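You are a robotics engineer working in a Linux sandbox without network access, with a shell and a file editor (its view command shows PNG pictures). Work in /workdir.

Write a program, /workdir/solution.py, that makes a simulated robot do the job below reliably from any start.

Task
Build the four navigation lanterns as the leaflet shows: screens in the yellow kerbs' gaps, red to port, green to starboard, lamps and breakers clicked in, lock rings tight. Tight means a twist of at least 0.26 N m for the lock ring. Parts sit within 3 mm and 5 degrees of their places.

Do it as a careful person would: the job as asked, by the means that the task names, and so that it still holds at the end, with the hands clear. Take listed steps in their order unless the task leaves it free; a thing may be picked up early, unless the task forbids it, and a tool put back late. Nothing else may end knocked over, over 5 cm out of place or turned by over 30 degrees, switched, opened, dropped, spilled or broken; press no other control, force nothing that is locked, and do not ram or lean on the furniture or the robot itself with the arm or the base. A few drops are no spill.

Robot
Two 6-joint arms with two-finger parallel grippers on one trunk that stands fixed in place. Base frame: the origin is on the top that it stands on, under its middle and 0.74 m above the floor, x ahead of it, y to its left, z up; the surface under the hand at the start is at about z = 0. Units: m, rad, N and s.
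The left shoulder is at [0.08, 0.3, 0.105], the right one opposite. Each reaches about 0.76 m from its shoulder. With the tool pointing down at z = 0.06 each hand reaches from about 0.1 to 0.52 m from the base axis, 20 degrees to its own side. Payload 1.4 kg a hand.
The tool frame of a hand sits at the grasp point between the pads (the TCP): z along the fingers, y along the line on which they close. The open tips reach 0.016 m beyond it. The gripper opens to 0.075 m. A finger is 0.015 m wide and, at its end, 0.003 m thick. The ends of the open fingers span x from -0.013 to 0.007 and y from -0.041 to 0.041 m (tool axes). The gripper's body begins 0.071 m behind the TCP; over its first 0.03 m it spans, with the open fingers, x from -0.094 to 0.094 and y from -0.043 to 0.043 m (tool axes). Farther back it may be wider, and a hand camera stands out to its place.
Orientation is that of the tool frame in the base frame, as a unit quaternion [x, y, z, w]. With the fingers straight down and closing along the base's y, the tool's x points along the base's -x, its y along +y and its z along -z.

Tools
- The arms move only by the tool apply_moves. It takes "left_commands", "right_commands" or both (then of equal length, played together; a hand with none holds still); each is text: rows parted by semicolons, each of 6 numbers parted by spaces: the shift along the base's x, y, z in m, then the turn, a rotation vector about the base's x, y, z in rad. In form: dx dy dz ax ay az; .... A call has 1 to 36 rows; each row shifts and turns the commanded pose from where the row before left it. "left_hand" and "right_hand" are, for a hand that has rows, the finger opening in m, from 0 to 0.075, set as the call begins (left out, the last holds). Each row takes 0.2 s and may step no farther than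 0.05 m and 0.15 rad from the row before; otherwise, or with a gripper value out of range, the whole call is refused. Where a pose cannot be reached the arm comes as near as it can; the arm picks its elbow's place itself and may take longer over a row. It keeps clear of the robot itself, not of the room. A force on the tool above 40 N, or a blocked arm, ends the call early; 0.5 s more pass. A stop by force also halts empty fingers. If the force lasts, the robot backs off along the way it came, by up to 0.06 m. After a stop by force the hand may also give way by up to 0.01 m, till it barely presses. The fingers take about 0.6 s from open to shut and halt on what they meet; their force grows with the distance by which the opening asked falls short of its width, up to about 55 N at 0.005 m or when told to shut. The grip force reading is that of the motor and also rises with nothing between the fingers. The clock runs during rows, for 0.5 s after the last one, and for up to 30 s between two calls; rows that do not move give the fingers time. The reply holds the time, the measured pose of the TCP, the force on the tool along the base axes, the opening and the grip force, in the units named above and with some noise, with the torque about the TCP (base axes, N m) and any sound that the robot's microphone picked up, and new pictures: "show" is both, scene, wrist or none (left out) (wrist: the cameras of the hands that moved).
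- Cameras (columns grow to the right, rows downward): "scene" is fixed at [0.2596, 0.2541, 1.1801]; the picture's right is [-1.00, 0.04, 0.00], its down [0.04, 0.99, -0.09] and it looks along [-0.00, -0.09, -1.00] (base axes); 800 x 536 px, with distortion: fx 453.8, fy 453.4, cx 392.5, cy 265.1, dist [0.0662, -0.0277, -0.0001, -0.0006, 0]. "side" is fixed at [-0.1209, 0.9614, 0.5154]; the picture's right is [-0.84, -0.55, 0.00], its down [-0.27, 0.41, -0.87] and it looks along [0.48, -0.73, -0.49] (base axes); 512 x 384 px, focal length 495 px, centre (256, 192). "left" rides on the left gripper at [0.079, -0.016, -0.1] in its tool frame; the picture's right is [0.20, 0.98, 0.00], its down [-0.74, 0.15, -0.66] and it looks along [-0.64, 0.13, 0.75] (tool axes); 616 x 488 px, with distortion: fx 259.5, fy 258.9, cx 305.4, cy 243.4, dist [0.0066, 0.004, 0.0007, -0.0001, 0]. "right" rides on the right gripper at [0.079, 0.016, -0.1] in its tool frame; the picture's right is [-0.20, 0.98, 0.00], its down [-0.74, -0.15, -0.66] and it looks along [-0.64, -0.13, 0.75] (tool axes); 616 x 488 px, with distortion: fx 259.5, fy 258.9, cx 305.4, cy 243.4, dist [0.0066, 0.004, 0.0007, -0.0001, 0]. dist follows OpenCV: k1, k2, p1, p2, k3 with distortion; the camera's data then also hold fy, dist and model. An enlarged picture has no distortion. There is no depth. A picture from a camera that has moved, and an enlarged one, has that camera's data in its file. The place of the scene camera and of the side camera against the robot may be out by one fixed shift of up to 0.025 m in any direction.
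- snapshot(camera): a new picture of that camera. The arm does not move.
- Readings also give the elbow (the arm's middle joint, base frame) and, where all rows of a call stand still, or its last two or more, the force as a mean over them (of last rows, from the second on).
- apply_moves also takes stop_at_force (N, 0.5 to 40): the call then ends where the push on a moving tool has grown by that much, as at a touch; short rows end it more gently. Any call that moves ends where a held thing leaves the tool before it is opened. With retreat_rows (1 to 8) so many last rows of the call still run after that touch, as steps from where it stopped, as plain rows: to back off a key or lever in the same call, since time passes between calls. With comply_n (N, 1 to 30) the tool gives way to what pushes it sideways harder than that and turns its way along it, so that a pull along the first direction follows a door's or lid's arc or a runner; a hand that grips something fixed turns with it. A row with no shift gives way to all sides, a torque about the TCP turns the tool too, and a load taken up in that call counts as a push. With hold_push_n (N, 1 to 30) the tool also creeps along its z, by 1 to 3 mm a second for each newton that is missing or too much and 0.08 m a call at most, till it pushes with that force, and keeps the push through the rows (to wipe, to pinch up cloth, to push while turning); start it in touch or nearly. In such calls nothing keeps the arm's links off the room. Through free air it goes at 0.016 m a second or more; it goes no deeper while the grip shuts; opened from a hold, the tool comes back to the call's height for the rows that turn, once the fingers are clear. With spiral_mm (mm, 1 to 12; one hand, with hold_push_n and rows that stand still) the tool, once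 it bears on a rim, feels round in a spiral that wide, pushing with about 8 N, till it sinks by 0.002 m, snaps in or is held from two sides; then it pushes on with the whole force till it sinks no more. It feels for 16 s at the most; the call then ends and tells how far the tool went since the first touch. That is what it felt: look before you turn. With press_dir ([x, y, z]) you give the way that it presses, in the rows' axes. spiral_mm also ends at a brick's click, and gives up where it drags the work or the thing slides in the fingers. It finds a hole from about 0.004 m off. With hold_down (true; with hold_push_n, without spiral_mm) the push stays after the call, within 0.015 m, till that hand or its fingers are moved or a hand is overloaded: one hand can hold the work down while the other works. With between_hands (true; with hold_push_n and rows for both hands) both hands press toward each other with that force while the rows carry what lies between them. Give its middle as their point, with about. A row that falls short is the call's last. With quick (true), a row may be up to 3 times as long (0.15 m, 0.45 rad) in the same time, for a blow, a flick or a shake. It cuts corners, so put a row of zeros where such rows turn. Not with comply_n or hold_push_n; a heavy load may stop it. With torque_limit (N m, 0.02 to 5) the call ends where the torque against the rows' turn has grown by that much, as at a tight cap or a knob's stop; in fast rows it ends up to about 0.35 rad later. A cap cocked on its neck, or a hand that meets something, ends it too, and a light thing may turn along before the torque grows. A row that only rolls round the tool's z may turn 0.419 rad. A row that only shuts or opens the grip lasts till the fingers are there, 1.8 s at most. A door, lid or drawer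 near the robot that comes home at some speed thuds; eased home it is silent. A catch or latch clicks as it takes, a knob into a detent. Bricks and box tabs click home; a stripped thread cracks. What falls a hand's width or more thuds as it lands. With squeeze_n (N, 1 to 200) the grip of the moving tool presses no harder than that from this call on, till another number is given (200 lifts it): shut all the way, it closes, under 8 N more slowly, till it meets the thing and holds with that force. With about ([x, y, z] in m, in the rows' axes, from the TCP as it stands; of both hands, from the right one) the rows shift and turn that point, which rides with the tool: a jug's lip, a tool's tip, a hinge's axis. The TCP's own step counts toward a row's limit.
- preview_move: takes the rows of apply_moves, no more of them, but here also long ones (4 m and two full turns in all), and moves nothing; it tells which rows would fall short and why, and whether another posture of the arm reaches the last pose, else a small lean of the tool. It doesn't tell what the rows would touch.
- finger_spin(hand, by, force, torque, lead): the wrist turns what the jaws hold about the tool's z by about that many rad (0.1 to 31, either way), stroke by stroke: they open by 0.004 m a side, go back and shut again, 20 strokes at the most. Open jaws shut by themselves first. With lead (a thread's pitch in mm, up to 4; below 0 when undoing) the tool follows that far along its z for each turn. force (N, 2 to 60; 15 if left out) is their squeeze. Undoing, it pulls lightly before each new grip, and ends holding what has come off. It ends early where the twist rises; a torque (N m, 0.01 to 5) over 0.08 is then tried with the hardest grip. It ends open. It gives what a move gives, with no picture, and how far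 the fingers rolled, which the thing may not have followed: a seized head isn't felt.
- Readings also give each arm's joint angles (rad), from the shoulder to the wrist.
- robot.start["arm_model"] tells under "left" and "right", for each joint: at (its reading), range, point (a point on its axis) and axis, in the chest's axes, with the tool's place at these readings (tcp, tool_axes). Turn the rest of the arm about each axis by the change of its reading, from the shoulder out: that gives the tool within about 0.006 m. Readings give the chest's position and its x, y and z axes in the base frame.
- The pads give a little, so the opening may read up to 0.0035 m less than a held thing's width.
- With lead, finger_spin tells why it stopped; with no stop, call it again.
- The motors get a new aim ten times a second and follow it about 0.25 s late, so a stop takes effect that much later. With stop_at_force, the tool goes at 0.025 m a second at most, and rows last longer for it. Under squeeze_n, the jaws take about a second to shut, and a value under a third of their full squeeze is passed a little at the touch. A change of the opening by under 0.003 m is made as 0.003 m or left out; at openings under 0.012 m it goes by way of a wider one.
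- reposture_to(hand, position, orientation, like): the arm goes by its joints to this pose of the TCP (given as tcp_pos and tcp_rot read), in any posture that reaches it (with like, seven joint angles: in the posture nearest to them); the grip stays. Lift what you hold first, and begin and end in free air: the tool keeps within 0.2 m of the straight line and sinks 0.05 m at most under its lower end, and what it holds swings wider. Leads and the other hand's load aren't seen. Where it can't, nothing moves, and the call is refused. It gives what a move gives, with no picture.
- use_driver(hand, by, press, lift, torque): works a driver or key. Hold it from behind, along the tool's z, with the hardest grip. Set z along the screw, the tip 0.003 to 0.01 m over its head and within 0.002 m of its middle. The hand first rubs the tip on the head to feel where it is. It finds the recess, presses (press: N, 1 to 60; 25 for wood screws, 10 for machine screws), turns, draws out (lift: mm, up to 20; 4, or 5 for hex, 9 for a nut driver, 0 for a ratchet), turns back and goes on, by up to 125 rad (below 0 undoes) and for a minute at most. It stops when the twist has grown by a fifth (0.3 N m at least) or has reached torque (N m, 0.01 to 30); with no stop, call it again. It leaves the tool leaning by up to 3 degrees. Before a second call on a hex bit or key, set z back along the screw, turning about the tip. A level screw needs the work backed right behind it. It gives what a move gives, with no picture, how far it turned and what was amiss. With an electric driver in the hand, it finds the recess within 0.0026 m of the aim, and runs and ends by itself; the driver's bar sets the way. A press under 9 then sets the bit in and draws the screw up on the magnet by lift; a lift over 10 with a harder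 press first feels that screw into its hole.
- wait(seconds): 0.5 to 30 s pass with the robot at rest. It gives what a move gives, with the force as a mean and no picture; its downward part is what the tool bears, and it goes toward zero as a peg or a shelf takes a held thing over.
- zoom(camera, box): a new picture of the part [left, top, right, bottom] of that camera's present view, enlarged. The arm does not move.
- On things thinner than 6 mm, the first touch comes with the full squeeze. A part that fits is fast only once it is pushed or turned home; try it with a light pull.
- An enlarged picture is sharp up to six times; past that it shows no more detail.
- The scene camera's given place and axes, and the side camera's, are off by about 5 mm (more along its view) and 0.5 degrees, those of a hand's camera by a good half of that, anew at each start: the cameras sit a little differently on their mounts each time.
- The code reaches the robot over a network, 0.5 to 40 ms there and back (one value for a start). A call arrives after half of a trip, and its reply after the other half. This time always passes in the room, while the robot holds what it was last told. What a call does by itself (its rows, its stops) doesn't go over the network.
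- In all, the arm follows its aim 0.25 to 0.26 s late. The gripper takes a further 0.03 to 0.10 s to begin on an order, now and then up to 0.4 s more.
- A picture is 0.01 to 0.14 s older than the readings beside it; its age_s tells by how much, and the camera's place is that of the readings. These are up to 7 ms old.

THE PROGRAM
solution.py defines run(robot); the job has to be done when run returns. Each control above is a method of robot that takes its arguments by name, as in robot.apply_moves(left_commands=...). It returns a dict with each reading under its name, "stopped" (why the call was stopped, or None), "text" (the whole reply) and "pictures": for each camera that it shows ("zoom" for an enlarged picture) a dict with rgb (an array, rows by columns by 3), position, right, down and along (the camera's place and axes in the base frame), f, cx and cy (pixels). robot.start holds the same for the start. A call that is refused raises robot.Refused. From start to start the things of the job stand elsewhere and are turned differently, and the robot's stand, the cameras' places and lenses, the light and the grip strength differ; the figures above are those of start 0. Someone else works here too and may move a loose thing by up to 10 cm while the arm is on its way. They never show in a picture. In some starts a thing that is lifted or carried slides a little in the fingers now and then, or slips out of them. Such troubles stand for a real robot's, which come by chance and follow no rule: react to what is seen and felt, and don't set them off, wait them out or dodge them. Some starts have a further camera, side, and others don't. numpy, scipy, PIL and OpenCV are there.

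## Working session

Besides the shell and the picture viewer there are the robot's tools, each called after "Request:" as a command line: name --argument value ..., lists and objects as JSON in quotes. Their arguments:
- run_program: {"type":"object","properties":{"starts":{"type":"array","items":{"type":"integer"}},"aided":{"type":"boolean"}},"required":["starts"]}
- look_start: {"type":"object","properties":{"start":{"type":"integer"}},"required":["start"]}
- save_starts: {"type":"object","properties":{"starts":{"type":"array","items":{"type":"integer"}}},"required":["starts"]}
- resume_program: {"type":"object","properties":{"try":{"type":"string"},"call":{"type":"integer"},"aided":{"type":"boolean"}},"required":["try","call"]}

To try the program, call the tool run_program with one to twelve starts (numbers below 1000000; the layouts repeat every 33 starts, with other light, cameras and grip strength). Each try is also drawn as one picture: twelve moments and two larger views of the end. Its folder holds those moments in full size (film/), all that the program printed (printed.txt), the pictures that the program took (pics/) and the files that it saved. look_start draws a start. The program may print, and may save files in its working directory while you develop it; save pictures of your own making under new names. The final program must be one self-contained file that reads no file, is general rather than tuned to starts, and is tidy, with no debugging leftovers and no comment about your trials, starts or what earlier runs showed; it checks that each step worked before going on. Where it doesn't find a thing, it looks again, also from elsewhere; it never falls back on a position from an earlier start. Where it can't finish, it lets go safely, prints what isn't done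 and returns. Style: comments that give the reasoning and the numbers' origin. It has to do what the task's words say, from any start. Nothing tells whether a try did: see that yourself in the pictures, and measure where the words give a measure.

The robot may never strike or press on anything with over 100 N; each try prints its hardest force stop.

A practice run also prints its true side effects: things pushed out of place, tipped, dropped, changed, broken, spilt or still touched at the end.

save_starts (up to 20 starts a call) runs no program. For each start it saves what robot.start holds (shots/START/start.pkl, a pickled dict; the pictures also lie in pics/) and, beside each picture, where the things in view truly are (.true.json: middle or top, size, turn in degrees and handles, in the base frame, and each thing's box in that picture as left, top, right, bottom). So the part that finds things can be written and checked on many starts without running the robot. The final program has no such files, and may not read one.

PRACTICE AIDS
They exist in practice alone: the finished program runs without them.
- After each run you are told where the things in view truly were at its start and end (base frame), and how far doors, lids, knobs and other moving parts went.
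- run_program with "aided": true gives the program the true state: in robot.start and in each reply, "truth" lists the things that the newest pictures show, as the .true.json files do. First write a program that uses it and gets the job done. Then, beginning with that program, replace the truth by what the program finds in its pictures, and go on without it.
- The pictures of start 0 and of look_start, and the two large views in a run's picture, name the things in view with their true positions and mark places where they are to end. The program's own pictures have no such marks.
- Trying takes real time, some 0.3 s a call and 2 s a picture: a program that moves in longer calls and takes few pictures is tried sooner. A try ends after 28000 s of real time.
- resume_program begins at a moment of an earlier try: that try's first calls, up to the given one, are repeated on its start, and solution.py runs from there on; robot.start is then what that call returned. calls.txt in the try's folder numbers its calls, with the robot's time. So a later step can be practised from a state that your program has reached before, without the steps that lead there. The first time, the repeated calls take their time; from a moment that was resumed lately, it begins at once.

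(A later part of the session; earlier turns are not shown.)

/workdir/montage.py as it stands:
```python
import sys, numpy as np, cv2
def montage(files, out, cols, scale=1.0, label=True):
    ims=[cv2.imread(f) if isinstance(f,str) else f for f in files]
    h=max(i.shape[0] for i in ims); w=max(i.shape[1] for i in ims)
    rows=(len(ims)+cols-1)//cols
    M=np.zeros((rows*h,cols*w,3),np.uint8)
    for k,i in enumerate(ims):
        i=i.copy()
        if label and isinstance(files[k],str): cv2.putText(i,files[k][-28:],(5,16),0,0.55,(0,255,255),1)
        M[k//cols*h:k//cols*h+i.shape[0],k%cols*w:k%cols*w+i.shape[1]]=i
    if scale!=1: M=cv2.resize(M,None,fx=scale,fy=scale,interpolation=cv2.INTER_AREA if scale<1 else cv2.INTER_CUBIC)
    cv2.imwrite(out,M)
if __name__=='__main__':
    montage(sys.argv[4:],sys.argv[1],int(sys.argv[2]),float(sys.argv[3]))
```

Request:
run_program --starts '[0]'

```text
start 0: the program ran to its end; ended at 2013 s after 1343 calls; force stops 0; side effects: none; picture: runs/015_start0/film.png
truly, at the start (base frame, m): wide light screen middle [0.436, 0.162, 0.018], turned -22.0 degrees; red lantern lens middle [0.078, -0.13, 0.025], turned -29.0 degrees; narrow light screen middle [0.336, 0.421, 0.018], turned 101.0 degrees; clear lantern lens middle [0.168, -0.327, 0.025], turned -142.0 degrees; medium light screen middle [0.452, 0.262, 0.018], turned -5.0 degrees; clear lantern lens middle [0.426, -0.107, 0.025], turned 179.0 degrees; wide light screen middle [0.536, 0.557, 0.018], turned -36.0 degrees; green lantern lens middle [0.535, -0.146, 0.025], turned -108.0 degrees; lantern lamp middle [0.424, 0.316, 0.009], turned -1.0 degrees; lock ring middle [0.148, 0.157, 0.007], turned -25.0 degrees; three amp blade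 breaker middle [0.291, -0.354, 0.022], turned -107.0 degrees; lantern lamp middle [0.517, 0.427, 0.009], turned -28.0 degrees; lock ring middle [0.224, 0.564, 0.007], turned 78.0 degrees; ten amp blade breaker middle [0.317, -0.268, 0.022], turned -107.0 degrees; lantern lamp middle [0.34, 0.369, 0.009], turned -29.0 degrees; lock ring middle [0.395, 0.541, 0.007], turned 125.0 degrees
truly, at the end (base frame, m): wide light screen middle [0.332, 0.182, 0.054], turned -124.0 degrees; red lantern lens middle [0.334, 0.184, 0.061], turned -44.0 degrees; narrow light screen middle [0.322, 0.095, 0.054], turned 180.0 degrees; clear lantern lens middle [0.335, 0.005, 0.061], turned 68.0 degrees; medium light screen middle [0.339, 0.004, 0.054], turned 0.0 degrees; clear lantern lens middle [0.335, 0.095, 0.061], turned -123.0 degrees; wide light screen middle [0.333, -0.082, 0.054], turned 124.0 degrees; green lantern lens middle [0.335, -0.085, 0.061], turned 57.0 degrees; lantern lamp middle [0.334, -0.085, 0.047], turned 152.0 degrees; lock ring middle [0.334, 0.185, 0.036], turned 26.0 degrees; three amp blade breaker middle [0.278, -0.085, 0.039], turned -88.0 degrees; lantern lamp middle [0.334, 0.185, 0.047], turned -149.0 degrees; lock ring middle [0.334, -0.085, 0.036], turned -156.0 degrees; ten amp blade breaker middle [0.278, 0.095, 0.039], turned -91.0 degrees; lantern lamp middle [0.334, 0.095, 0.047], turned -173.0 degrees; lock ring middle [0.334, 0.095, 0.036], turned 83.0 degrees
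All four lanterns are built.
```

View /workdir/runs/015_start0/film.png

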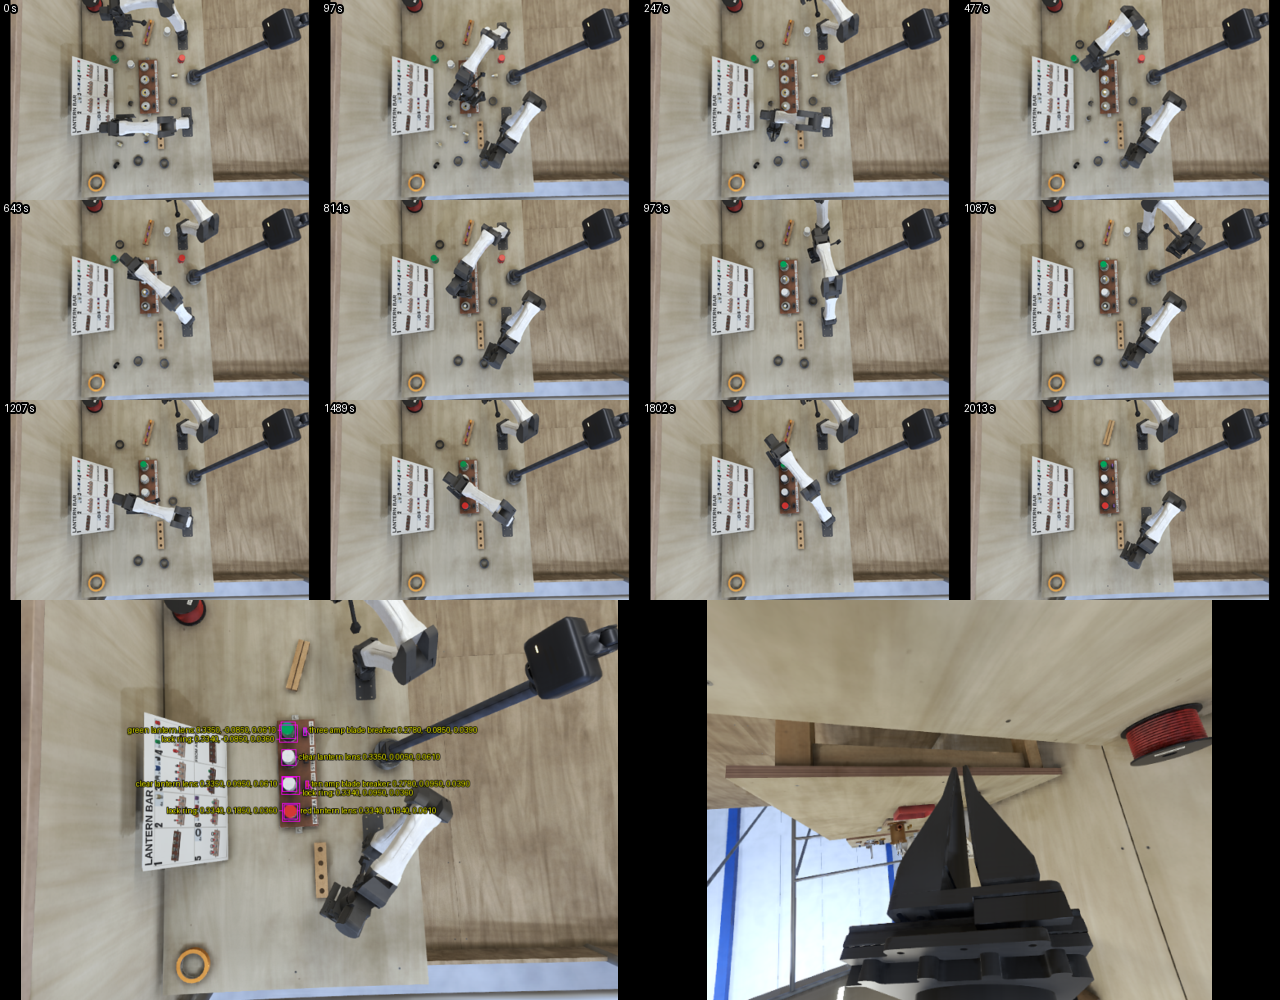

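```bash
cd /workdir; du -sh runs/015_start0; wc runs/015_start0/log.txt; grep -v "^   turn\|calib" runs/015_start0/log.txt | cut -c1-150 | sed 's/  */ /g' | head -130
```

```text
140M	runs/015_start0
  570  6531 35072 runs/015_start0/log.txt
bar [333.4 57.6 21.1 -0.0 0.0 0.1] 0.97
bar [333.4 57.5 0.0 -0.0 0.0 0.1] 0.97
 survey #17 c59 scene 20 20 []
== port lamp t=120
gone: ('white lamp', array([0.5, 0.4, 0.0]))
 survey #18 c69 scene 20 20 []
 white lamp 0.79 [515.7 436.0 8.6] [('L', 45, 45, 18, 0.0, 10.3, 422, 407), ('L', 0, 0, 18, 0.0, 7.3, 333, 192)]
 locate #19 c72 0.65 135 [-2.1 -0.9 2.6 0.2 0.4 2.5] 
 at grip [-0.2 1.5 0.1 0.0 0.0 0.2]
 gripped 16.6 of 18.0 26.8
 hold #20 c79 0.69 87 [ 1.2 -0.5 -1.7 -0.5 0.4 -3.3] [0.69, 0.69, 0.42, 0.52, 0.27, 0.54]
 set down [ 2.6 1.2 6.5 1.2 -0.7 0.0]
 white lamp 1.00 [422.6 407.7 21.0] [('L', 0, 0, 18, 0.0, 7.3, 333, 192)]
 locate #21 c88 0.67 138 [ 0.8 3.8 3.1 -0.0 -0.4 -0.4] 
 at grip [ 0.4 0.2 1.4 0.1 -0.3 -0.0]
 gripped 17.0 of 18.0 26.0
 hold #22 c95 0.72 97 [ 0.3 0.2 0.2 0.3 -1.0 -0.0] [0.72, 0.71, 0.42, 0.29, 0.46, 0.4]
 sight #23 c97 0.9 614 [ 0.3 -1.2 -0.2 -0.2 -0.1 -0.3] 
 over [ 0.1 -0.0 -0.7 -0.2 0.1 -0.2]
 down 5.2 [-0.0 0.2 9.0 -0.3 -0.3 -0.3] [1.8, -1.3, 3.2]
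 down -3.0 [-0.6 -0.2 1.5 -0.3 -0.3 -0.4] [-1.9, 3.5, 1.6]
 sight #24 c106 0.89 665 [-0.2 -0.1 0.4 0.1 0.1 0.0] 
 seated #25 c107 0.7 120 [-1.8 0.0 3.6 -0.6 -1.5 -0.0] [0.7, 0.67]
 press 12 [-0.6 -0.2 -2.2 0.2 -0.2 -0.5] [-0.8, 2.2, 10.8]
 press 16 [ 0.0 0.5 -2.8 0.2 0.1 -0.2] [0.6, 0.4, 14.7]
 !! c113 heard: snap
 press 20 [-0.0 -0.1 -3.9 0.4 0.3 -0.3] [0.7, -0.1, 16.3]
== masthead lamp t=221
 white lamp 0.87 [338.8 377.0 8.6] [('L', 45, 45, 18, 0.0, 13.2, 422, 407), ('L', 0, 0, 18, 0.0, 7.6, 333, 102)]
 locate #26 c118 0.52 135 [-2.3 1.1 1.6 0.2 0.3 1.6] 
 at grip [-0.0 0.4 -0.3 0.2 0.1 0.1]
 gripped 16.6 of 18.0 27.1
 hold #27 c125 0.68 92 [ 2.0 -0.6 -1.9 -0.2 1.2 -1.0] [0.68, 0.71, 0.35, 0.62, 0.2, 0.46]
 set down [ 2.0 1.1 6.7 1.1 -0.9 0.1]
 white lamp 1.00 [422.6 407.7 21.0] [('L', 0, 0, 18, 0.0, 7.6, 333, 102)]
 locate #28 c134 0.63 137 [ 0.2 3.0 3.6 0.0 -0.3 -0.2] 
 at grip [ 0.2 0.1 -0.2 0.0 0.3 -0.0]
 gripped 17.0 of 18.0 27.2
 hold #29 c141 0.71 94 [-0.7 -0.0 0.7 -0.3 -1.2 -0.0] [0.71, 0.71, 0.34, 0.24, 0.39, 0.33]
 sight #30 c143 0.86 656 [ 0.2 -1.8 0.1 -0.1 -0.2 -0.3] 
 over [0.0 0.3 0.7 0.1 0.0 0.1]
 down 5.2 [-0.6 0.5 5.7 0.1 0.0 -0.0] [0.4, -0.7, 0.5]
 down -3.0 [-0.3 -0.0 1.6 -0.0 -0.0 -0.0] [1.5, -1.6, 3.8]
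 sight #31 c150 0.86 651 [-0.5 0.6 0.6 0.0 0.1 0.1] 
 seated #32 c151 0.57 120 [-1.7 0.6 3.8 -0.8 -2.1 0.0] [0.57, 0.5]
 press 12 [-0.6 -0.9 -2.1 0.2 0.0 -0.1] [3.7, -1.7, 11.4]
 !! c156 heard: snap
 press 16 [-0.4 0.3 -3.6 0.3 0.5 0.1] [-1.2, 0.9, 11.9]
== stern lamp t=291
 white lamp 0.82 [128.2 -14.1 8.6] [('R', 0, 0, 18, 0.0, 6.6, 168, -21), ('R', 45, 45, 18, 0.0, 9.4, 168, -102), ('R', 6, 6, 18, 0.0, 7.3, 333, 12
 locate #33 c162 0.58 139 [ 0.1 2.5 -1.0 -0.0 0.1 5.5] 
 at grip [-0.5 0.3 0.7 -0.1 0.1 0.1]
 gripped 17.0 of 18.0 26.2
 hold #34 c169 0.58 100 [ 0.3 -0.1 -0.8 -0.0 1.2 0.3] [0.58, 0.56, 0.35, 0.47, 0.18, 0.35]
 set down [-0.2 0.0 -0.1 0.1 -0.0 0.2]
 white lamp 1.00 [168.6 -42.8 8.6] [('R', 45, 45, 18, 0.0, 9.5, 168, -102), ('R', 6, 6, 18, 0.0, 7.3, 333, 12)]
 locate #35 c178 0.6 135 [ 2.0 -3.4 0.4 -0.5 0.0 -0.2] 
 at grip [ 0.1 0.3 0.7 0.2 0.1 -0.0]
 gripped 16.6 of 18.0 26.6
 hold #36 c185 0.61 95 [ 0.9 0.2 -1.5 0.2 1.6 1.9] [0.61, 0.61, 0.42, 0.55, 0.24, 0.64]
 set down [-1.3 2.6 5.4 0.7 1.3 -0.6]
 white lamp 1.00 [ 168.8 -102.8 21.0] [('R', 6, 6, 18, 0.0, 7.3, 333, 12)]
 locate #37 c194 0.63 142 [-2.3 3.2 1.4 0.4 -0.5 -0.2] 
 at grip [ 0.0 0.3 -0.3 -0.2 0.0 0.1]
 gripped 17.0 of 18.0 26.4
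 hold #38 c201 0.64 100 [-0.8 0.1 0.3 -0.1 -1.4 0.1] [0.64, 0.64, 0.59, 0.37, 0.31, 0.32]
 sight #39 c203 0.91 594 [ 1.1 -0.5 0.4 0.1 0.0 -0.2] 
 over [ 0.0 -0.8 -0.9 -0.1 0.0 -0.3]
 down 5.2 [ 0.1 0.3 9.4 -0.1 -0.1 -0.1] [1.8, 2.3, 2.4]
 down -3.0 [-0.3 -0.2 1.6 0.1 -0.1 -0.1] [0.4, -1.1, 2.3]
 sight #40 c213 0.9 593 [-0.6 -0.0 -0.1 -0.1 0.0 0.1] 
 seated #41 c214 0.58 120 [-1.7 -0.8 3.1 1.5 -0.6 0.0] [0.47, 0.58]
 press 12 [-1.7 -1.9 -1.8 -0.4 0.7 -0.0] [1.0, 2.6, 11.4]
 !! c220 heard: snap
 press 16 [-2.5 -0.8 -2.9 -0.6 1.0 -0.0] [5.4, 4.3, 16.7]
== starboard lamp t=398
 white lamp 0.83 [423.1 324.5 8.6] [('L', 0, 0, 18, 0.0, 6.8, 353, 347), ('L', 45, 45, 18, 0.0, 10.4, 198, 107), ('R', 6, 6, 18, 0.0, 7.4, 333, -7
 locate #42 c226 0.52 140 [ 0.2 -1.2 0.7 0.0 0.1 -1.4] 
 at grip [ 0.3 -0.7 0.0 0.0 -0.3 0.0]
 gripped 17.0 of 18.0 26.9
 hold #43 c233 0.51 102 [ 0.0 0.2 -1.4 0.0 2.5 -0.6] [0.51, 0.35, 0.29, 0.44, 0.23, 0.38]
 set down [ 0.4 0.0 1.0 -0.2 -0.1 0.1]
 white lamp 1.00 [332.7 347.5 8.6] [('L', 45, 45, 18, 0.0, 10.4, 198, 107), ('R', 6, 6, 18, 0.0, 7.4, 333, -77)]
 locate #44 c242 0.63 135 [-4.0 0.9 1.1 0.0 0.5 -0.2] 
 at grip [-0.6 -0.9 -0.1 0.2 0.1 -0.2]
 gripped 16.6 of 18.0 27.2
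 hold #45 c250 0.72 93 [ 1.1 -0.3 -1.5 -0.4 2.3 -3.0] [0.72, 0.72, 0.32, 0.58, 0.3, 0.53]
 set down [ 1.5 -3.1 5.5 -1.0 -1.2 -0.2]
 white lamp 1.00 [198.3 107.2 21.0] [('R', 6, 6, 18, 0.0, 7.4, 333, -77)]
 locate #46 c260 0.75 142 [ 2.4 -0.4 2.1 0.5 -0.5 -0.2] 
 at grip [-0.3 1.0 0.5 -0.1 0.1 0.1]
 gripped 16.6 of 18.0 27.2
 hold #47 c267 0.73 99 [-0.9 -0.0 0.8 -0.2 -0.5 0.2] [0.73, 0.73, 0.52, 0.32, 0.33, 0.28]
 sight #48 c269 0.9 476 [ 0.8 -0.4 0.2 0.1 0.0 -0.1] 
 over [ 0.3 0.4 0.8 0.1 -0.1 0.2]
 down 5.2 [-0.3 -0.5 8.7 0.2 -0.1 -0.3] [1.1, 2.0, 2.7]
 down -3.0 [ 0.0 -0.4 1.0 0.4 -0.2 -0.4] [0.6, 1.3, 3.2]
 sight #49 c279 0.9 492 [-0.4 -0.2 0.3 0.0 0.0 0.0] 
 seated #50 c280 0.69 123 [-1.4 -0.6 2.7 0.6 -1.3 0.0] [0.6, 0.69]
 press 12 [-3.0 -0.7 -2.0 -0.7 0.9 0.0] [-3.0, -2.9, 8.4]
 !! c286 heard: snap
 press 16 [-2.4 -1.4 -2.8 -0.4 1.1 -0.2] [-0.4, 0.1, 13.3]
== port wide screen t=507
 black wide screen 0.88 [435.9 170.6 18.0] [('L', 0, 0, 34, 0.0, 6.8, 333, 192)]
 locate #51 c292 0.86 231 [ 1.2 -1.5 -0.8 -0.2 -0.1 -6.8] 
 at grip [ 0.3 -0.6 -0.1 -0.0 0.0 0.1]
 gripped 32.6 of 34.0 14.2
 hold #52 c299 0.77 182 [-0.2 0.4 -0.4 0.0 -0.1 0.7] [0.77, 0.77, 0.39, 0.45, 0.31, 0.25]
 sight #53 c301 0.85 319 [ 1.0 -1.5 0.4 -0.0 -0.0 -0.2] 
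 over [ 0.2 -0.2 1.2 0.0 -0.1 0.1]
 down -3.0 [ 0.1 -0.1 -1.5 -0.0 -0.0 -0.3] [0.2, -0.5, 1.8]
 sight #54 c310 0.81 372 [-0.1 0.7 0.0 -0.0 0.0 0.1] 
 seated #55 c311 0.62 215 [-1.1 0.3 0.4 0.1 -0.7 -5.0] [0.62, 0.39]
== masthead narrow screen t=547
 blue narrow screen 0.81 [333.0 430.3 18.0] [('L', 0, 0, 31, 0.0, 7.8, 333, 102)]
 locate #56 c314 0.93 140 [ 2.5 -0.3 -1.2 0.2 -0.4 -3.9] 
 at grip [ 0.4 0.3 -0.3 0.1 0.0 0.1]
 gripped 30.4 of 31.3 14.3
 hold #57 c321 0.92 89 [ 0.3 0.3 -0.3 1.5 0.1 -0.4] [0.92, 0.91, 0.52, 0.42, 0.16, 0.27]
 sight #58 c323 0.86 495 [ 0.1 -1.3 -0.1 -0.2 -0.1 -0.2] 
 over [ 0.1 0.2 0.7 0.2 -0.1 0.2]
 down -3.0 [-0.6 0.4 -0.3 -0.0 -0.3 0.0] [-0.1, 1.1, -0.6]
 sight #59 c331 0.84 518 [-0.1 0.4 0.5 0.1 0.1 0.1] 
 seated #60 c332 0.6 108 [ 0.9 -1.1 -1.6 -2.4 5.7 8.1] [0.6, 0.57]
== stern medium screen t=578
 grey medium screen 0.89 [452.4 269.0 18.0] [('L', 6, 6, 34, 0.0, 7.5, 333, 12)]
 locate #61 c335 0.88 245 [ 2.2 0.3 -0.5 -0.0 -0.1 10.8] 
 at grip [-0.3 -0.1 0.2 0.1 -0.2 0.0]
 gripped 32.6 of 34.0 12.6
 hold #62 c342 0.87 193 [-0.6 0.3 -0.5 -0.1 -0.1 -0.3] [0.87, 0.85, 0.85, 0.49, 0.26, 0.27]
```

```bash
cd /workdir && df -h . | tail -1; grep -v "^   turn\|calib\|sight\|at grip\|over" runs/015_start0/log.txt | cut -c1-130 | sed 's/  */ /g' | sed -n '/== stern medium/,$p'
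```

```text
/dev/vda        252G  2.9G   79G   4% /
== stern medium screen t=578
 grey medium screen 0.89 [452.4 269.0 18.0] [('L', 6, 6, 34, 0.0, 7.5, 333, 12)]
 locate #61 c335 0.88 245 [ 2.2 0.3 -0.5 -0.0 -0.1 10.8] 
 gripped 32.6 of 34.0 12.6
 hold #62 c342 0.87 193 [-0.6 0.3 -0.5 -0.1 -0.1 -0.3] [0.87, 0.85, 0.85, 0.49, 0.26, 0.27]
 down -3.0 [-0.6 -0.4 4.0 -0.2 0.0 -0.2] [4.0, -3.3, 5.6]
 hold #64 c351 0.9 191 [-0.2 0.1 0.1 -0.0 -0.0 -0.4] [0.9, 0.9, 0.9, 0.45, 0.76, 0.29]
 down -3.0 [-1.0 -0.3 4.2 -0.4 -0.0 -0.2] [2.9, -2.9, 4.7]
 hold #66 c360 0.89 192 [-0.0 0.0 -0.0 -0.0 -0.0 0.0] [0.89, 0.89, 0.89, 0.42, 0.37, 0.3]
 down -3.0 [-0.4 0.0 4.0 -0.2 -0.0 -0.3] [4.4, -4.5, 6.7]
 hold #68 c369 0.89 192 [ 0.0 -0.0 -0.1 -0.0 -0.0 -0.0] [0.89, 0.89, 0.88, 0.48, 0.75, 0.3]
 down -3.0 [-0.4 -0.0 -1.1 0.1 0.4 -0.1] [3.2, -3.5, 4.0]
 seated #71 c381 0.89 227 [ 1.1 1.0 -1.3 0.1 -1.0 -0.5] [0.89, 0.88]
== starboard wide screen t=656
 black wide screen 0.87 [535.2 565.8 18.0] [('L', 25, 25, 33, 0.0, 9.4, 172, 64), ('R', 6, 6, 33, 0.0, 7.2, 333, -77)]
 locate #72 c384 0.95 202 [ 2.1 -0.8 1.3 -0.4 0.0 -6.2] 
 gripped 32.3 of 33.5 11.9
 hold #73 c391 0.95 188 [-0.8 0.6 0.2 1.0 -0.1 1.2] [0.95, 0.95, 0.95, 0.95, 0.63, 0.28]
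 set down [ 0.6 -0.6 -1.4 0.1 -0.3 -0.4]
 black wide screen 1.00 [168.4 62.2 18.0] [('R', 6, 6, 33, 0.0, 7.2, 333, -77)]
 locate #74 c401 0.97 209 [-0.6 1.4 -2.2 -0.2 -0.1 -1.2] 
 gripped 32.3 of 33.5 11.5
 hold #75 c408 0.79 142 [-1.1 -0.2 -0.5 0.1 0.2 0.3] [0.79, 0.79, 0.24, 0.52, 0.3, 0.22]
 down -3.0 [ 0.7 -0.0 -0.6 0.2 -0.2 -0.2] [-0.3, 0.5, 1.6]
 seated #78 c419 0.94 191 [ 0.9 -1.2 -1.0 0.0 -0.2 -0.2] [0.94, 0.55]
== port lens t=735
 red lens 0.86 [ 77.9 -123.5 25.0] [('L', 0, 0, 42, 0.0, 8.2, 333, 192)]
port lens: the left arm has no free way there
== masthead lens t=740
 clear lens 0.97 [425.7 -98.6 25.0] [('R', 24, 24, 42, 0.0, 8.8, 333, 102)]
 locate #79 c424 0.91 306 [ 0.1 -0.1 0.7 0.0 -0.3 0.0] 
 gripped 41.3 of 42.0 16.6
 hold #80 c431 0.87 263 [-0.7 -0.1 0.3 0.0 0.1 0.0] [0.87, 0.87, 0.42, 0.48, 0.41, 0.26]
 down 28.0 [ 0.3 -0.1 36.4 0.6 -0.6 -0.3] [1.1, 2.8, 2.8]
 hold #82 c440 0.91 263 [-0.0 0.0 -0.0 -0.0 -0.1 0.0] [0.91, 0.91, 0.4, 0.42, 0.37, 0.25]
 down 28.0 [-0.2 -0.0 35.4 0.7 -0.3 -0.2] [-3.2, -2.4, 2.4]
 hold #84 c449 0.91 263 [-0.0 -0.0 0.0 -0.0 -0.1 0.0] [0.91, 0.91, 0.41, 0.46, 0.34, 0.25]
 down 28.0 [ 0.9 1.9 32.9 0.8 -0.4 0.1] [1.5, 2.4, 2.6]
 hold #86 c457 0.91 263 [ 0.0 0.0 -0.0 -0.0 -0.0 0.0] [0.91, 0.91, 0.39, 0.44, 0.38, 0.24]
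 down 28.0 [ 0.8 0.2 26.4 -0.1 -0.1 -0.1] [1.1, 1.9, 0.2]
 down -3.0 [ 1.1 -0.1 0.4 0.3 -0.3 -0.2] [2.6, 2.5, 2.3]
 seated #89 c470 0.9 322 [ 0.7 0.0 0.2 0.1 -0.2 0.0] [0.9, 0.62]
== stern lens t=814
 clear lens 0.96 [ 168.6 -319.8 25.0] [('R', 14, 14, 42, 0.0, 8.4, 333, 12)]
 locate #90 c473 0.94 320 [-0.9 1.5 -1.4 0.0 -0.4 0.0] 
 !! c476 right hand out of reach, approached as far as the arm can: row 1 (row 1: the arm would meet the robot's body; short by 
stern lens: the right arm stopped: out of reach
 survey #91 c488 scene 20 20 []
== starboard lens t=834
 green lens 0.96 [ 534.6 -137.5 25.0] [('R', 8, 8, 42, 0.0, 8.6, 333, -77)]
 locate #92 c494 0.89 314 [ 0.7 -0.8 1.4 0.1 -0.2 -0.0] 
 gripped 41.3 of 42.0 16.3
 hold #93 c501 0.88 286 [-0.4 0.1 0.0 0.0 0.2 0.0] [0.88, 0.88, 0.44, 0.35, 0.29, 0.31]
 down 28.0 [ 0.6 -0.8 29.8 0.1 -0.0 -0.0] [-1.1, 0.5, 1.4]
 down -3.0 [ 1.8 -0.5 -0.0 0.2 -0.2 -0.1] [0.6, 0.2, 2.7]
 seated #96 c514 0.77 314 [ 1.7 -0.1 1.5 -1.0 -0.7 -0.0] [0.77, 0.8]
== port lens t=899
 red lens 0.86 [ 77.9 -123.5 25.0] [('L', 0, 0, 42, 0.0, 8.3, 333, 192)]
 locate #97 c518 0.87 319 [ 0.3 -0.2 -2.1 -0.3 -0.6 -0.0] 
 gripped 41.0 of 42.0 16.2
port lens: the left arm has no free way there
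 !! c524 left hand out of reach, approached as far as the arm can: row 3 (row 3: the arm would meet the other arm; short by 0.00
the left arm stopped: out of reach
 !! c525 left hand out of reach, approached as far as the arm can: row 1 (row 1: the arm would meet the other arm; short by 0.00
the left arm stopped: out of reach
 !! c526 left hand out of reach, approached as far as the arm can: row 1 (row 1: the arm would meet the other arm; short by 0.00
the left arm stopped: out of reach
 survey #98 c536 scene 19 19 []
 survey #99 c546 scene 19 19 []
 survey #100 c555 scene 19 19 []
 survey #101 c564 scene 19 19 []
 survey #102 c574 scene 19 19 []
 survey #103 c577 left 19 19 []
 survey #104 c579 left 19 19 []
 survey #105 c581 left 19 19 []
 survey #106 c583 left 19 19 []
 survey #107 c585 left 19 19 []
 survey #108 c587 left 19 19 []
 survey #109 c589 left 19 19 []
 survey #110 c592 right 19 19 []
 survey #111 c594 right 19 19 []
 survey #112 c596 right 19 19 []
 survey #113 c598 right 19 19 []
 survey #114 c600 right 19 19 []
 survey #115 c602 right 19 19 []
 survey #116 c604 right 19 19 []
 survey #117 c606 right 19 19 []
 survey #118 c608 right 19 19 []
== stern lens t=1086
 clear lens 0.97 [ 168.6 -319.8 25.0] [('R', 8, 8, 42, 0.0, 8.6, 333, 12)]
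 locate #119 c612 0.89 314 [-1.2 2.3 -1.1 0.2 -0.2 -0.1] 
 gripped 41.3 of 42.0 16.3
 hold #120 c620 0.88 279 [-0.6 -0.2 0.0 -0.1 0.1 0.0] [0.88, 0.88, 0.45, 0.38, 0.31, 0.22]
 down 28.0 [-0.2 -0.6 28.8 -0.1 0.2 -0.0] [-0.4, 0.4, -0.4]
 down -3.0 [ 0.0 -0.5 4.2 0.4 -0.2 -0.2] [-3.5, -3.5, 0.9]
 hold #122 c629 0.88 279 [-0.0 -0.0 0.0 0.0 -0.1 0.1] [0.88, 0.88, 0.45, 0.4, 0.32, 0.26]
 down 28.0 [-0.4 -0.3 28.0 -0.1 0.1 0.0] [1.3, 1.8, 0.6]
 down -3.0 [ 0.3 -0.1 -0.1 0.3 -0.1 -0.1] [-0.2, 1.4, 1.2]
 seated #125 c642 0.87 316 [ 0.6 -0.9 -0.0 0.1 -0.1 0.0] [0.87, 0.87]
== port lens t=1149
port lens: the part is not to be seen
 hold #126 c647 0.93 284 [-0.7 0.2 0.2 -0.1 0.0 0.0] [0.93, 0.94, 0.42, 0.53, 0.3, 0.23]
 set down [-0.2 0.3 -0.4 0.0 -0.2 -0.0]
== port lens t=1175
 red lens 1.00 [168.7 -57.8 25.0] [('L', 0, 0, 42, 0.0, 7.6, 333, 192)]
 locate #127 c656 0.88 318 [-1.0 0.6 -1.1 -0.2 -0.5 0.0] 
 gripped 41.0 of 42.0 16.3
 hold #128 c663 0.89 288 [ 0.2 0.2 0.3 -0.2 0.1 0.1] [0.89, 0.89, 0.35, 0.33, 0.38, 0.29]
 down 28.0 [ 0.1 0.1 28.6 0.1 -0.0 0.0] [-0.6, 0.4, -0.8]
 down -3.0 [ 1.2 -0.2 0.1 0.1 -0.1 -0.1] [1.7, -0.5, 1.4]
 seated #131 c676 0.82 318 [-0.8 -0.7 0.2 0.1 -0.7 -0.0] [0.82, 0.82]
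== port lock ring t=1207
 black lock ring 0.90 [147.8 165.1 7.0] [('L', 0, 0, 58, 0.0, 7.4, 333, 192)]
 locate #132 c679 0.67 294 [ 0.6 -1.7 -0.9 0.4 0.3 0.3] 
 gripped 57.0 of 58.0 20.3
 hold #133 c686 0.81 286 [ 0.2 0.1 0.3 -0.7 0.5 0.0] [0.81, 0.81, 0.38, 0.39, 0.36, 0.2]
 down 34.0 [-0.1 -0.6 35.0 -0.2 -0.2 0.0] [-0.1, 0.1, 1.1]
 down -3.0 [-0.4 -0.4 -0.0 -0.2 -0.3 -0.1] [1.4, -1.4, 2.2]
 seated #136 c697 0.63 181 [-1.3 -0.5 2.3 0.3 0.2 0.0] [0.63, 0.62]
 stroke 4.8 left 14 [390.0 270.0]
 seated #139 c771 0.75 187 [-1.4 0.9 1.8 0.8 0.7 0.0] [0.75, 0.75]
== masthead lock ring t=1344
 black lock ring 0.93 [393.4 550.1 7.0] [('L', 0, 0, 58, 0.0, 8.5, 333, 102)]
 locate #140 c774 0.67 294 [ 1.0 -1.2 0.8 -0.3 0.4 -0.1] 
 gripped 57.0 of 58.0 21.2
 hold #141 c781 0.85 278 [-0.6 0.1 0.5 0.2 0.2 0.0] [0.85, 0.85, 0.35, 0.29, 0.31, 0.21]
 down 34.0 [-1.2 0.2 34.1 0.3 0.2 0.0] [-1.9, 2.4, -1.2]
 down -3.0 [-0.2 -0.2 -0.1 -0.0 -0.2 -0.1] [1.7, 0.4, 3.2]
 seated #144 c792 0.59 181 [-1.8 -0.9 2.6 0.1 -1.2 0.0] [0.59, 0.62]
 stroke 4.8 left 14 [375.0 255.0]
 seated #147 c871 0.74 187 [-1.1 0.5 1.7 0.6 0.1 -0.0] [0.57, 0.74]
== stern lock ring t=1489
 black lock ring 0.90 [ 500.9 -245.7 7.0] [('R', 6, 6, 58, 0.0, 8.5, 333, 12)]
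 locate #148 c875 0.77 297 [-0.9 -0.3 1.6 0.4 0.6 -0.1] 
 gripped 57.3 of 58.0 21.7
 hold #149 c882 0.79 285 [-1.2 0.0 -0.7 -0.2 -0.0 0.2] [0.79, 0.79, 0.32, 0.27, 0.31, 0.23]
 down 34.0 [ 0.8 -0.7 34.0 -0.2 0.2 -0.0] [1.3, 1.9, 0.4]
 down -3.0 [ 0.5 1.1 3.2 0.1 0.0 -0.0] [4.2, 5.2, 5.2]
 seated #152 c894 0.71 182 [-0.6 -1.0 2.2 -0.4 1.2 0.0] [0.71, 0.7]
 stroke 4.8 right 14 [120.0 0.0]
 seated #155 c973 0.6 186 [-0.6 -0.9 1.9 0.3 -1.4 0.0] [0.6, 0.59]
== starboard lock ring t=1645
 black lock ring 0.92 [222.9 572.5 7.0] [('L', 8, 8, 58, 0.0, 10.1, 333, -77)]
 locate #156 c977 0.64 285 [-0.4 -1.4 -0.8 -0.0 -0.1 0.0] 
 gripped 57.0 of 58.0 21.8
 hold #157 c985 0.79 273 [-0.1 0.1 0.1 0.6 1.3 0.7] [0.79, 0.79, 0.41, 0.29, 0.37, 0.28]
 down 34.0 [ 1.1 0.2 35.3 0.1 -0.4 -0.1] [-0.1, -0.7, -0.5]
 down -3.0 [ 1.1 -0.2 1.4 0.3 -0.5 -0.3] [1.5, -3.2, 2.0]
 seated #160 c997 0.7 175 [ 0.3 0.5 3.1 0.5 -2.1 -0.1] [0.7, 0.72]
 stroke 5.3 left 14 [360.0 240.0]
 seated #163 c1071 0.74 187 [-0.7 0.9 1.6 1.1 -0.2 0.0] [0.74, 0.73]
== port breaker t=1802
 purple breaker 0.90 [ 304.2 -303.8 22.0] [('R', 35, 35, 8, 0.0, 12.4, 277, 192)]
 locate #164 c1075 0.78 86 [-1.1 -1.7 1.1 0.0 -0.3 -1.4] 
 gripped 7.0 of 8.0 44.2
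 hold #165 c1082 0.8 51 [ 0.2 -0.5 0.2 2.8 1.6 4.1] [0.8, 0.75, 0.85, 0.73, 0.78, 0.71]
 down -3.0 [ 1.3 3.3 7.2 1.2 -0.4 -0.1] [1.0, 1.7, 2.5]
 hold #167 c1091 0.85 53 [-0.1 -0.1 1.7 0.5 -8.8 -0.4] [0.72, 0.64, 0.85, 0.78, 0.77, 0.68]
 down -3.0 [ 0.7 0.4 3.0 0.8 -0.1 -0.3] [-6.7, -9.4, -2.8]
 seated #170 c1103 0.84 96 [-0.2 -2.2 1.5 -3.5 0.1 1.4] [0.84, 0.86]
 press 12 [ 0.4 1.2 -2.4 0.0 -0.1 -0.2] [-3.4, -6.2, 9.2]
 !! c1110 heard: snap
 press 16 [-0.1 0.1 -3.7 -0.0 0.4 -0.2] [0.8, 1.9, 16.0]
== masthead breaker t=1872
 red breaker 0.92 [ 317.3 -260.2 22.0] [('R', 14, 14, 20, 0.0, 9.1, 277, 102)]
 locate #171 c1115 0.72 93 [-1.0 0.2 -0.9 0.1 0.3 -2.2] 
 gripped 19.2 of 20.0 33.0
 hold #172 c1122 0.93 56 [-0.2 0.2 0.3 -0.3 4.3 -0.1] [0.93, 0.89, 0.62, 0.93, 0.56, 0.88]
 down -3.0 [ 1.6 -0.0 5.3 0.5 -0.1 -0.2] [0.6, 2.1, 5.0]
 hold #174 c1131 0.84 56 [-0.2 0.1 0.3 0.5 0.1 0.2] [0.84, 0.84, 0.68, 0.59, 0.64, 0.84]
 down -3.0 [-0.1 0.3 -0.7 0.3 0.3 0.1] [1.7, 2.8, 2.0]
 seated #177 c1143 0.86 93 [-1.3 0.1 0.1 -0.0 3.0 -1.6] [0.86, 0.63]
 press 12 [ 1.1 -0.0 -1.7 -0.1 -0.0 -0.3] [1.5, 2.1, 12.2]
 !! c1148 heard: snap
 press 16 [ 0.7 -0.0 -3.5 -0.3 -0.0 -0.2] [-2.7, -3.4, 13.9]
== stern breaker t=1928
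 orange breaker 0.89 [ 279.3 -388.5 22.0] [('R', 0, 0, 8, 0.0, 8.9, 277, 12)]
 locate #178 c1153 0.65 94 [-0.6 0.2 0.7 0.1 -0.2 -2.4] 
 gripped 7.0 of 8.0 47.1
 hold #179 c1161 0.76 51 [ 0.6 0.3 -1.1 0.2 3.2 2.1] [0.76, 0.77, 0.69, 0.77, 0.44, 0.63]
 down -3.0 [-0.1 -0.8 2.0 -0.1 0.0 -0.1] [0.4, 1.3, 2.2]
 seated #182 c1170 0.87 94 [-0.3 -0.4 0.5 -0.7 0.0 2.0] [0.87, 0.88]
 press 12 [ 0.1 -2.2 -0.9 -0.7 0.2 -0.1] [-0.6, 0.2, 10.1]
 !! c1175 heard: snap
 press 16 [-0.2 -1.9 -2.0 -0.5 0.1 -0.1] [-0.5, 2.4, 15.8]
== starboard breaker t=1970
 purple breaker 0.87 [ 291.8 -346.3 22.0] [('R', 0, 0, 8, 0.0, 8.4, 277, -77)]
 locate #183 c1180 0.88 94 [-2.1 0.1 -0.1 -0.2 -0.0 -0.7] 
 gripped 7.0 of 8.0 44.1
 hold #184 c1187 0.88 49 [-1.4 -0.1 0.8 -0.6 3.1 0.7] [0.88, 0.77, 0.7, 0.78, 0.63, 0.46]
 down -3.0 [-0.1 -0.1 -0.1 0.4 0.1 -0.1] [0.3, 0.1, 1.9]
 seated #187 c1197 0.87 93 [-0.3 -0.6 0.6 -0.7 -0.2 1.8] [0.87, 0.88]
 press 12 [-0.9 -0.6 -0.7 -0.1 0.0 -0.1] [1.5, 0.8, 12.8]
 !! c1202 heard: snap
 press 16 [-0.3 -0.7 -1.8 -0.1 0.0 -0.2] [0.2, 0.8, 13.7]
All four lanterns are built.
```

```bash
cd /workdir && grep "^   turn" runs/015_start0/log.txt | sed 's/  */ /g' | awk '{printf "%s:%s ",$2,$3} END{print ""}'; grep -B7 -A1 "^   turn 7[0-9][0-9] 0.[4-9]" runs/015_start0/log.txt | sed 's/  */ /g' | grep turn | head -20
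```

```text
20:0.09 40:0.11 60:0.18 80:0.08 100:0.11 120:0.04 140:0.08 160:0.13 180:0.13 200:0.07 220:0.12 240:0.09 260:0.12 280:0.11 300:0.09 320:-0.02 340:0.06 360:0.11 380:0.11 400:0.03 420:0.05 440:0.10 460:0.13 480:0.06 500:0.08 520:0.11 540:0.06 560:0.12 580:0.10 600:0.12 620:0.07 640:0.08 660:0.10 680:0.11 700:0.06 720:0.07 740:0.62 20:0.14 40:0.10 60:0.04 80:0.15 100:0.06 120:0.10 140:0.07 160:0.13 180:0.08 200:0.12 220:0.13 240:0.15 260:0.09 280:0.06 300:0.08 320:0.09 340:0.13 360:0.06 380:0.11 400:0.16 420:0.01 440:0.13 460:0.10 480:0.04 500:0.12 520:0.10 540:0.12 560:0.11 580:0.00 600:0.07 620:0.11 640:0.09 660:0.01 680:0.09 700:0.03 720:0.12 740:0.47 760:0.88 20:0.07 40:0.09 60:0.12 80:0.13 100:0.10 120:0.13 140:0.10 160:-0.03 180:0.08 200:0.09 220:0.13 240:0.06 260:0.11 280:0.10 300:0.15 320:0.10 340:0.10 360:0.10 380:0.06 400:0.10 420:0.10 440:0.05 460:0.07 480:0.11 500:0.07 520:0.12 540:0.09 560:0.10 580:0.07 600:0.12 620:0.06 640:0.06 660:0.09 680:0.10 700:0.11 720:0.10 740:0.37 760:0.58 20:0.12 40:0.14 60:0.06 80:0.07 100:0.08 120:0.11 140:0.09 160:0.13 180:0.09 200:0.09 220:0.10 240:0.09 260:0.10 280:0.12 300:0.09 320:0.06 340:0.08 360:0.08 380:0.09 400:0.09 420:0.09 440:0.03 460:0.09 480:0.08 500:0.12 520:0.09 540:0.03 560:0.06 580:0.07 600:0.02 620:0.11 640:0.10 660:0.14 680:0.11 700:0.10 720:0.02 740:0.54 
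 turn 600 0.12 [ 0.9 3.1 -1.9 0.8 -0.5 0.7] [-0.2, 1.1, 0.3] 0.0573
 turn 620 0.07 [-2.9 -0.4 -1.1 -0.1 1.0 0.3] [3.7, -1.3, 2.9] 0.057
 turn 640 0.08 [-2.9 0.7 -1.3 0.1 0.7 0.4] [1.2, -2.0, 2.4] 0.057
 turn 660 0.10 [-2.8 1.4 -1.5 0.4 0.5 0.4] [-4.1, 1.7, 0.7] 0.057
 turn 680 0.11 [-1.9 2.1 -1.5 0.5 0.1 0.6] [1.4, 0.7, 3.8] 0.057
 turn 700 0.06 [-0.5 2.7 -1.8 0.6 0.1 0.6] [-1.7, 1.4, 0.5] 0.057
 turn 720 0.07 [ 0.8 2.8 -1.4 0.5 -0.4 1.0] [0.7, 0.4, -1.1] 0.057
 turn 740 0.62 [-2.0 -0.3 -1.0 -0.2 0.5 3.3] [-4.7, 0.1, 1.0] 0.057
 turn 600 0.07 [ 1.1 2.0 -1.7 0.6 -0.8 0.4] [-0.2, 0.4, 2.0] 0.0573
 turn 620 0.11 [-1.4 0.9 -1.3 0.3 0.4 0.3] [-0.5, -0.2, 3.0] 0.0573
 turn 640 0.09 [-1.3 1.4 -1.2 0.5 0.5 0.6] [1.5, -1.0, 2.0] 0.0573
 turn 660 0.01 [-1.3 1.5 -1.2 0.6 0.0 0.1] [2.2, -1.9, 2.5] 0.0573
 turn 680 0.09 [-0.4 2.2 -1.4 0.6 -0.1 0.6] [-2.5, 0.7, -0.3] 0.0573
 turn 700 0.03 [-0.1 1.8 -1.5 0.6 -0.5 0.5] [-0.5, 1.1, 2.1] 0.0573
 turn 720 0.12 [ 0.7 1.6 -1.2 0.4 -0.7 0.6] [0.7, -0.3, 1.0] 0.0573
 turn 740 0.47 [-1.4 -0.0 -1.1 -0.2 0.4 2.5] [1.2, -3.7, 1.3] 0.0573
 turn 760 0.88 [ 3.2 -0.5 -0.9 -0.7 -0.4 4.6] [3.3, -5.6, 1.9] 0.057
 turn 620 0.06 [-0.4 -1.2 0.8 -0.4 0.5 0.3] [4.5, 2.7, 3.3] 0.057
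 turn 640 0.06 [-1.4 -1.5 0.4 -0.3 0.5 0.3] [-1.4, -1.6, 0.3] 0.057
 turn 660 0.09 [-1.4 -1.8 0.5 -0.3 0.8 0.3] [0.2, 0.0, 1.5] 0.057
```

```bash
cd /workdir/runs/015_start0 && python ../../montage.py /tmp/m.png 3 0.8 fit060_seated.jpg fit055_seated.jpg fit025_seated.jpg fit165_hold.jpg fit172_hold.jpg fit177_seated.jpg fit136_seated.jpg fit139_seated.jpg fit062_hold.jpg
```

```text
(no output)
```

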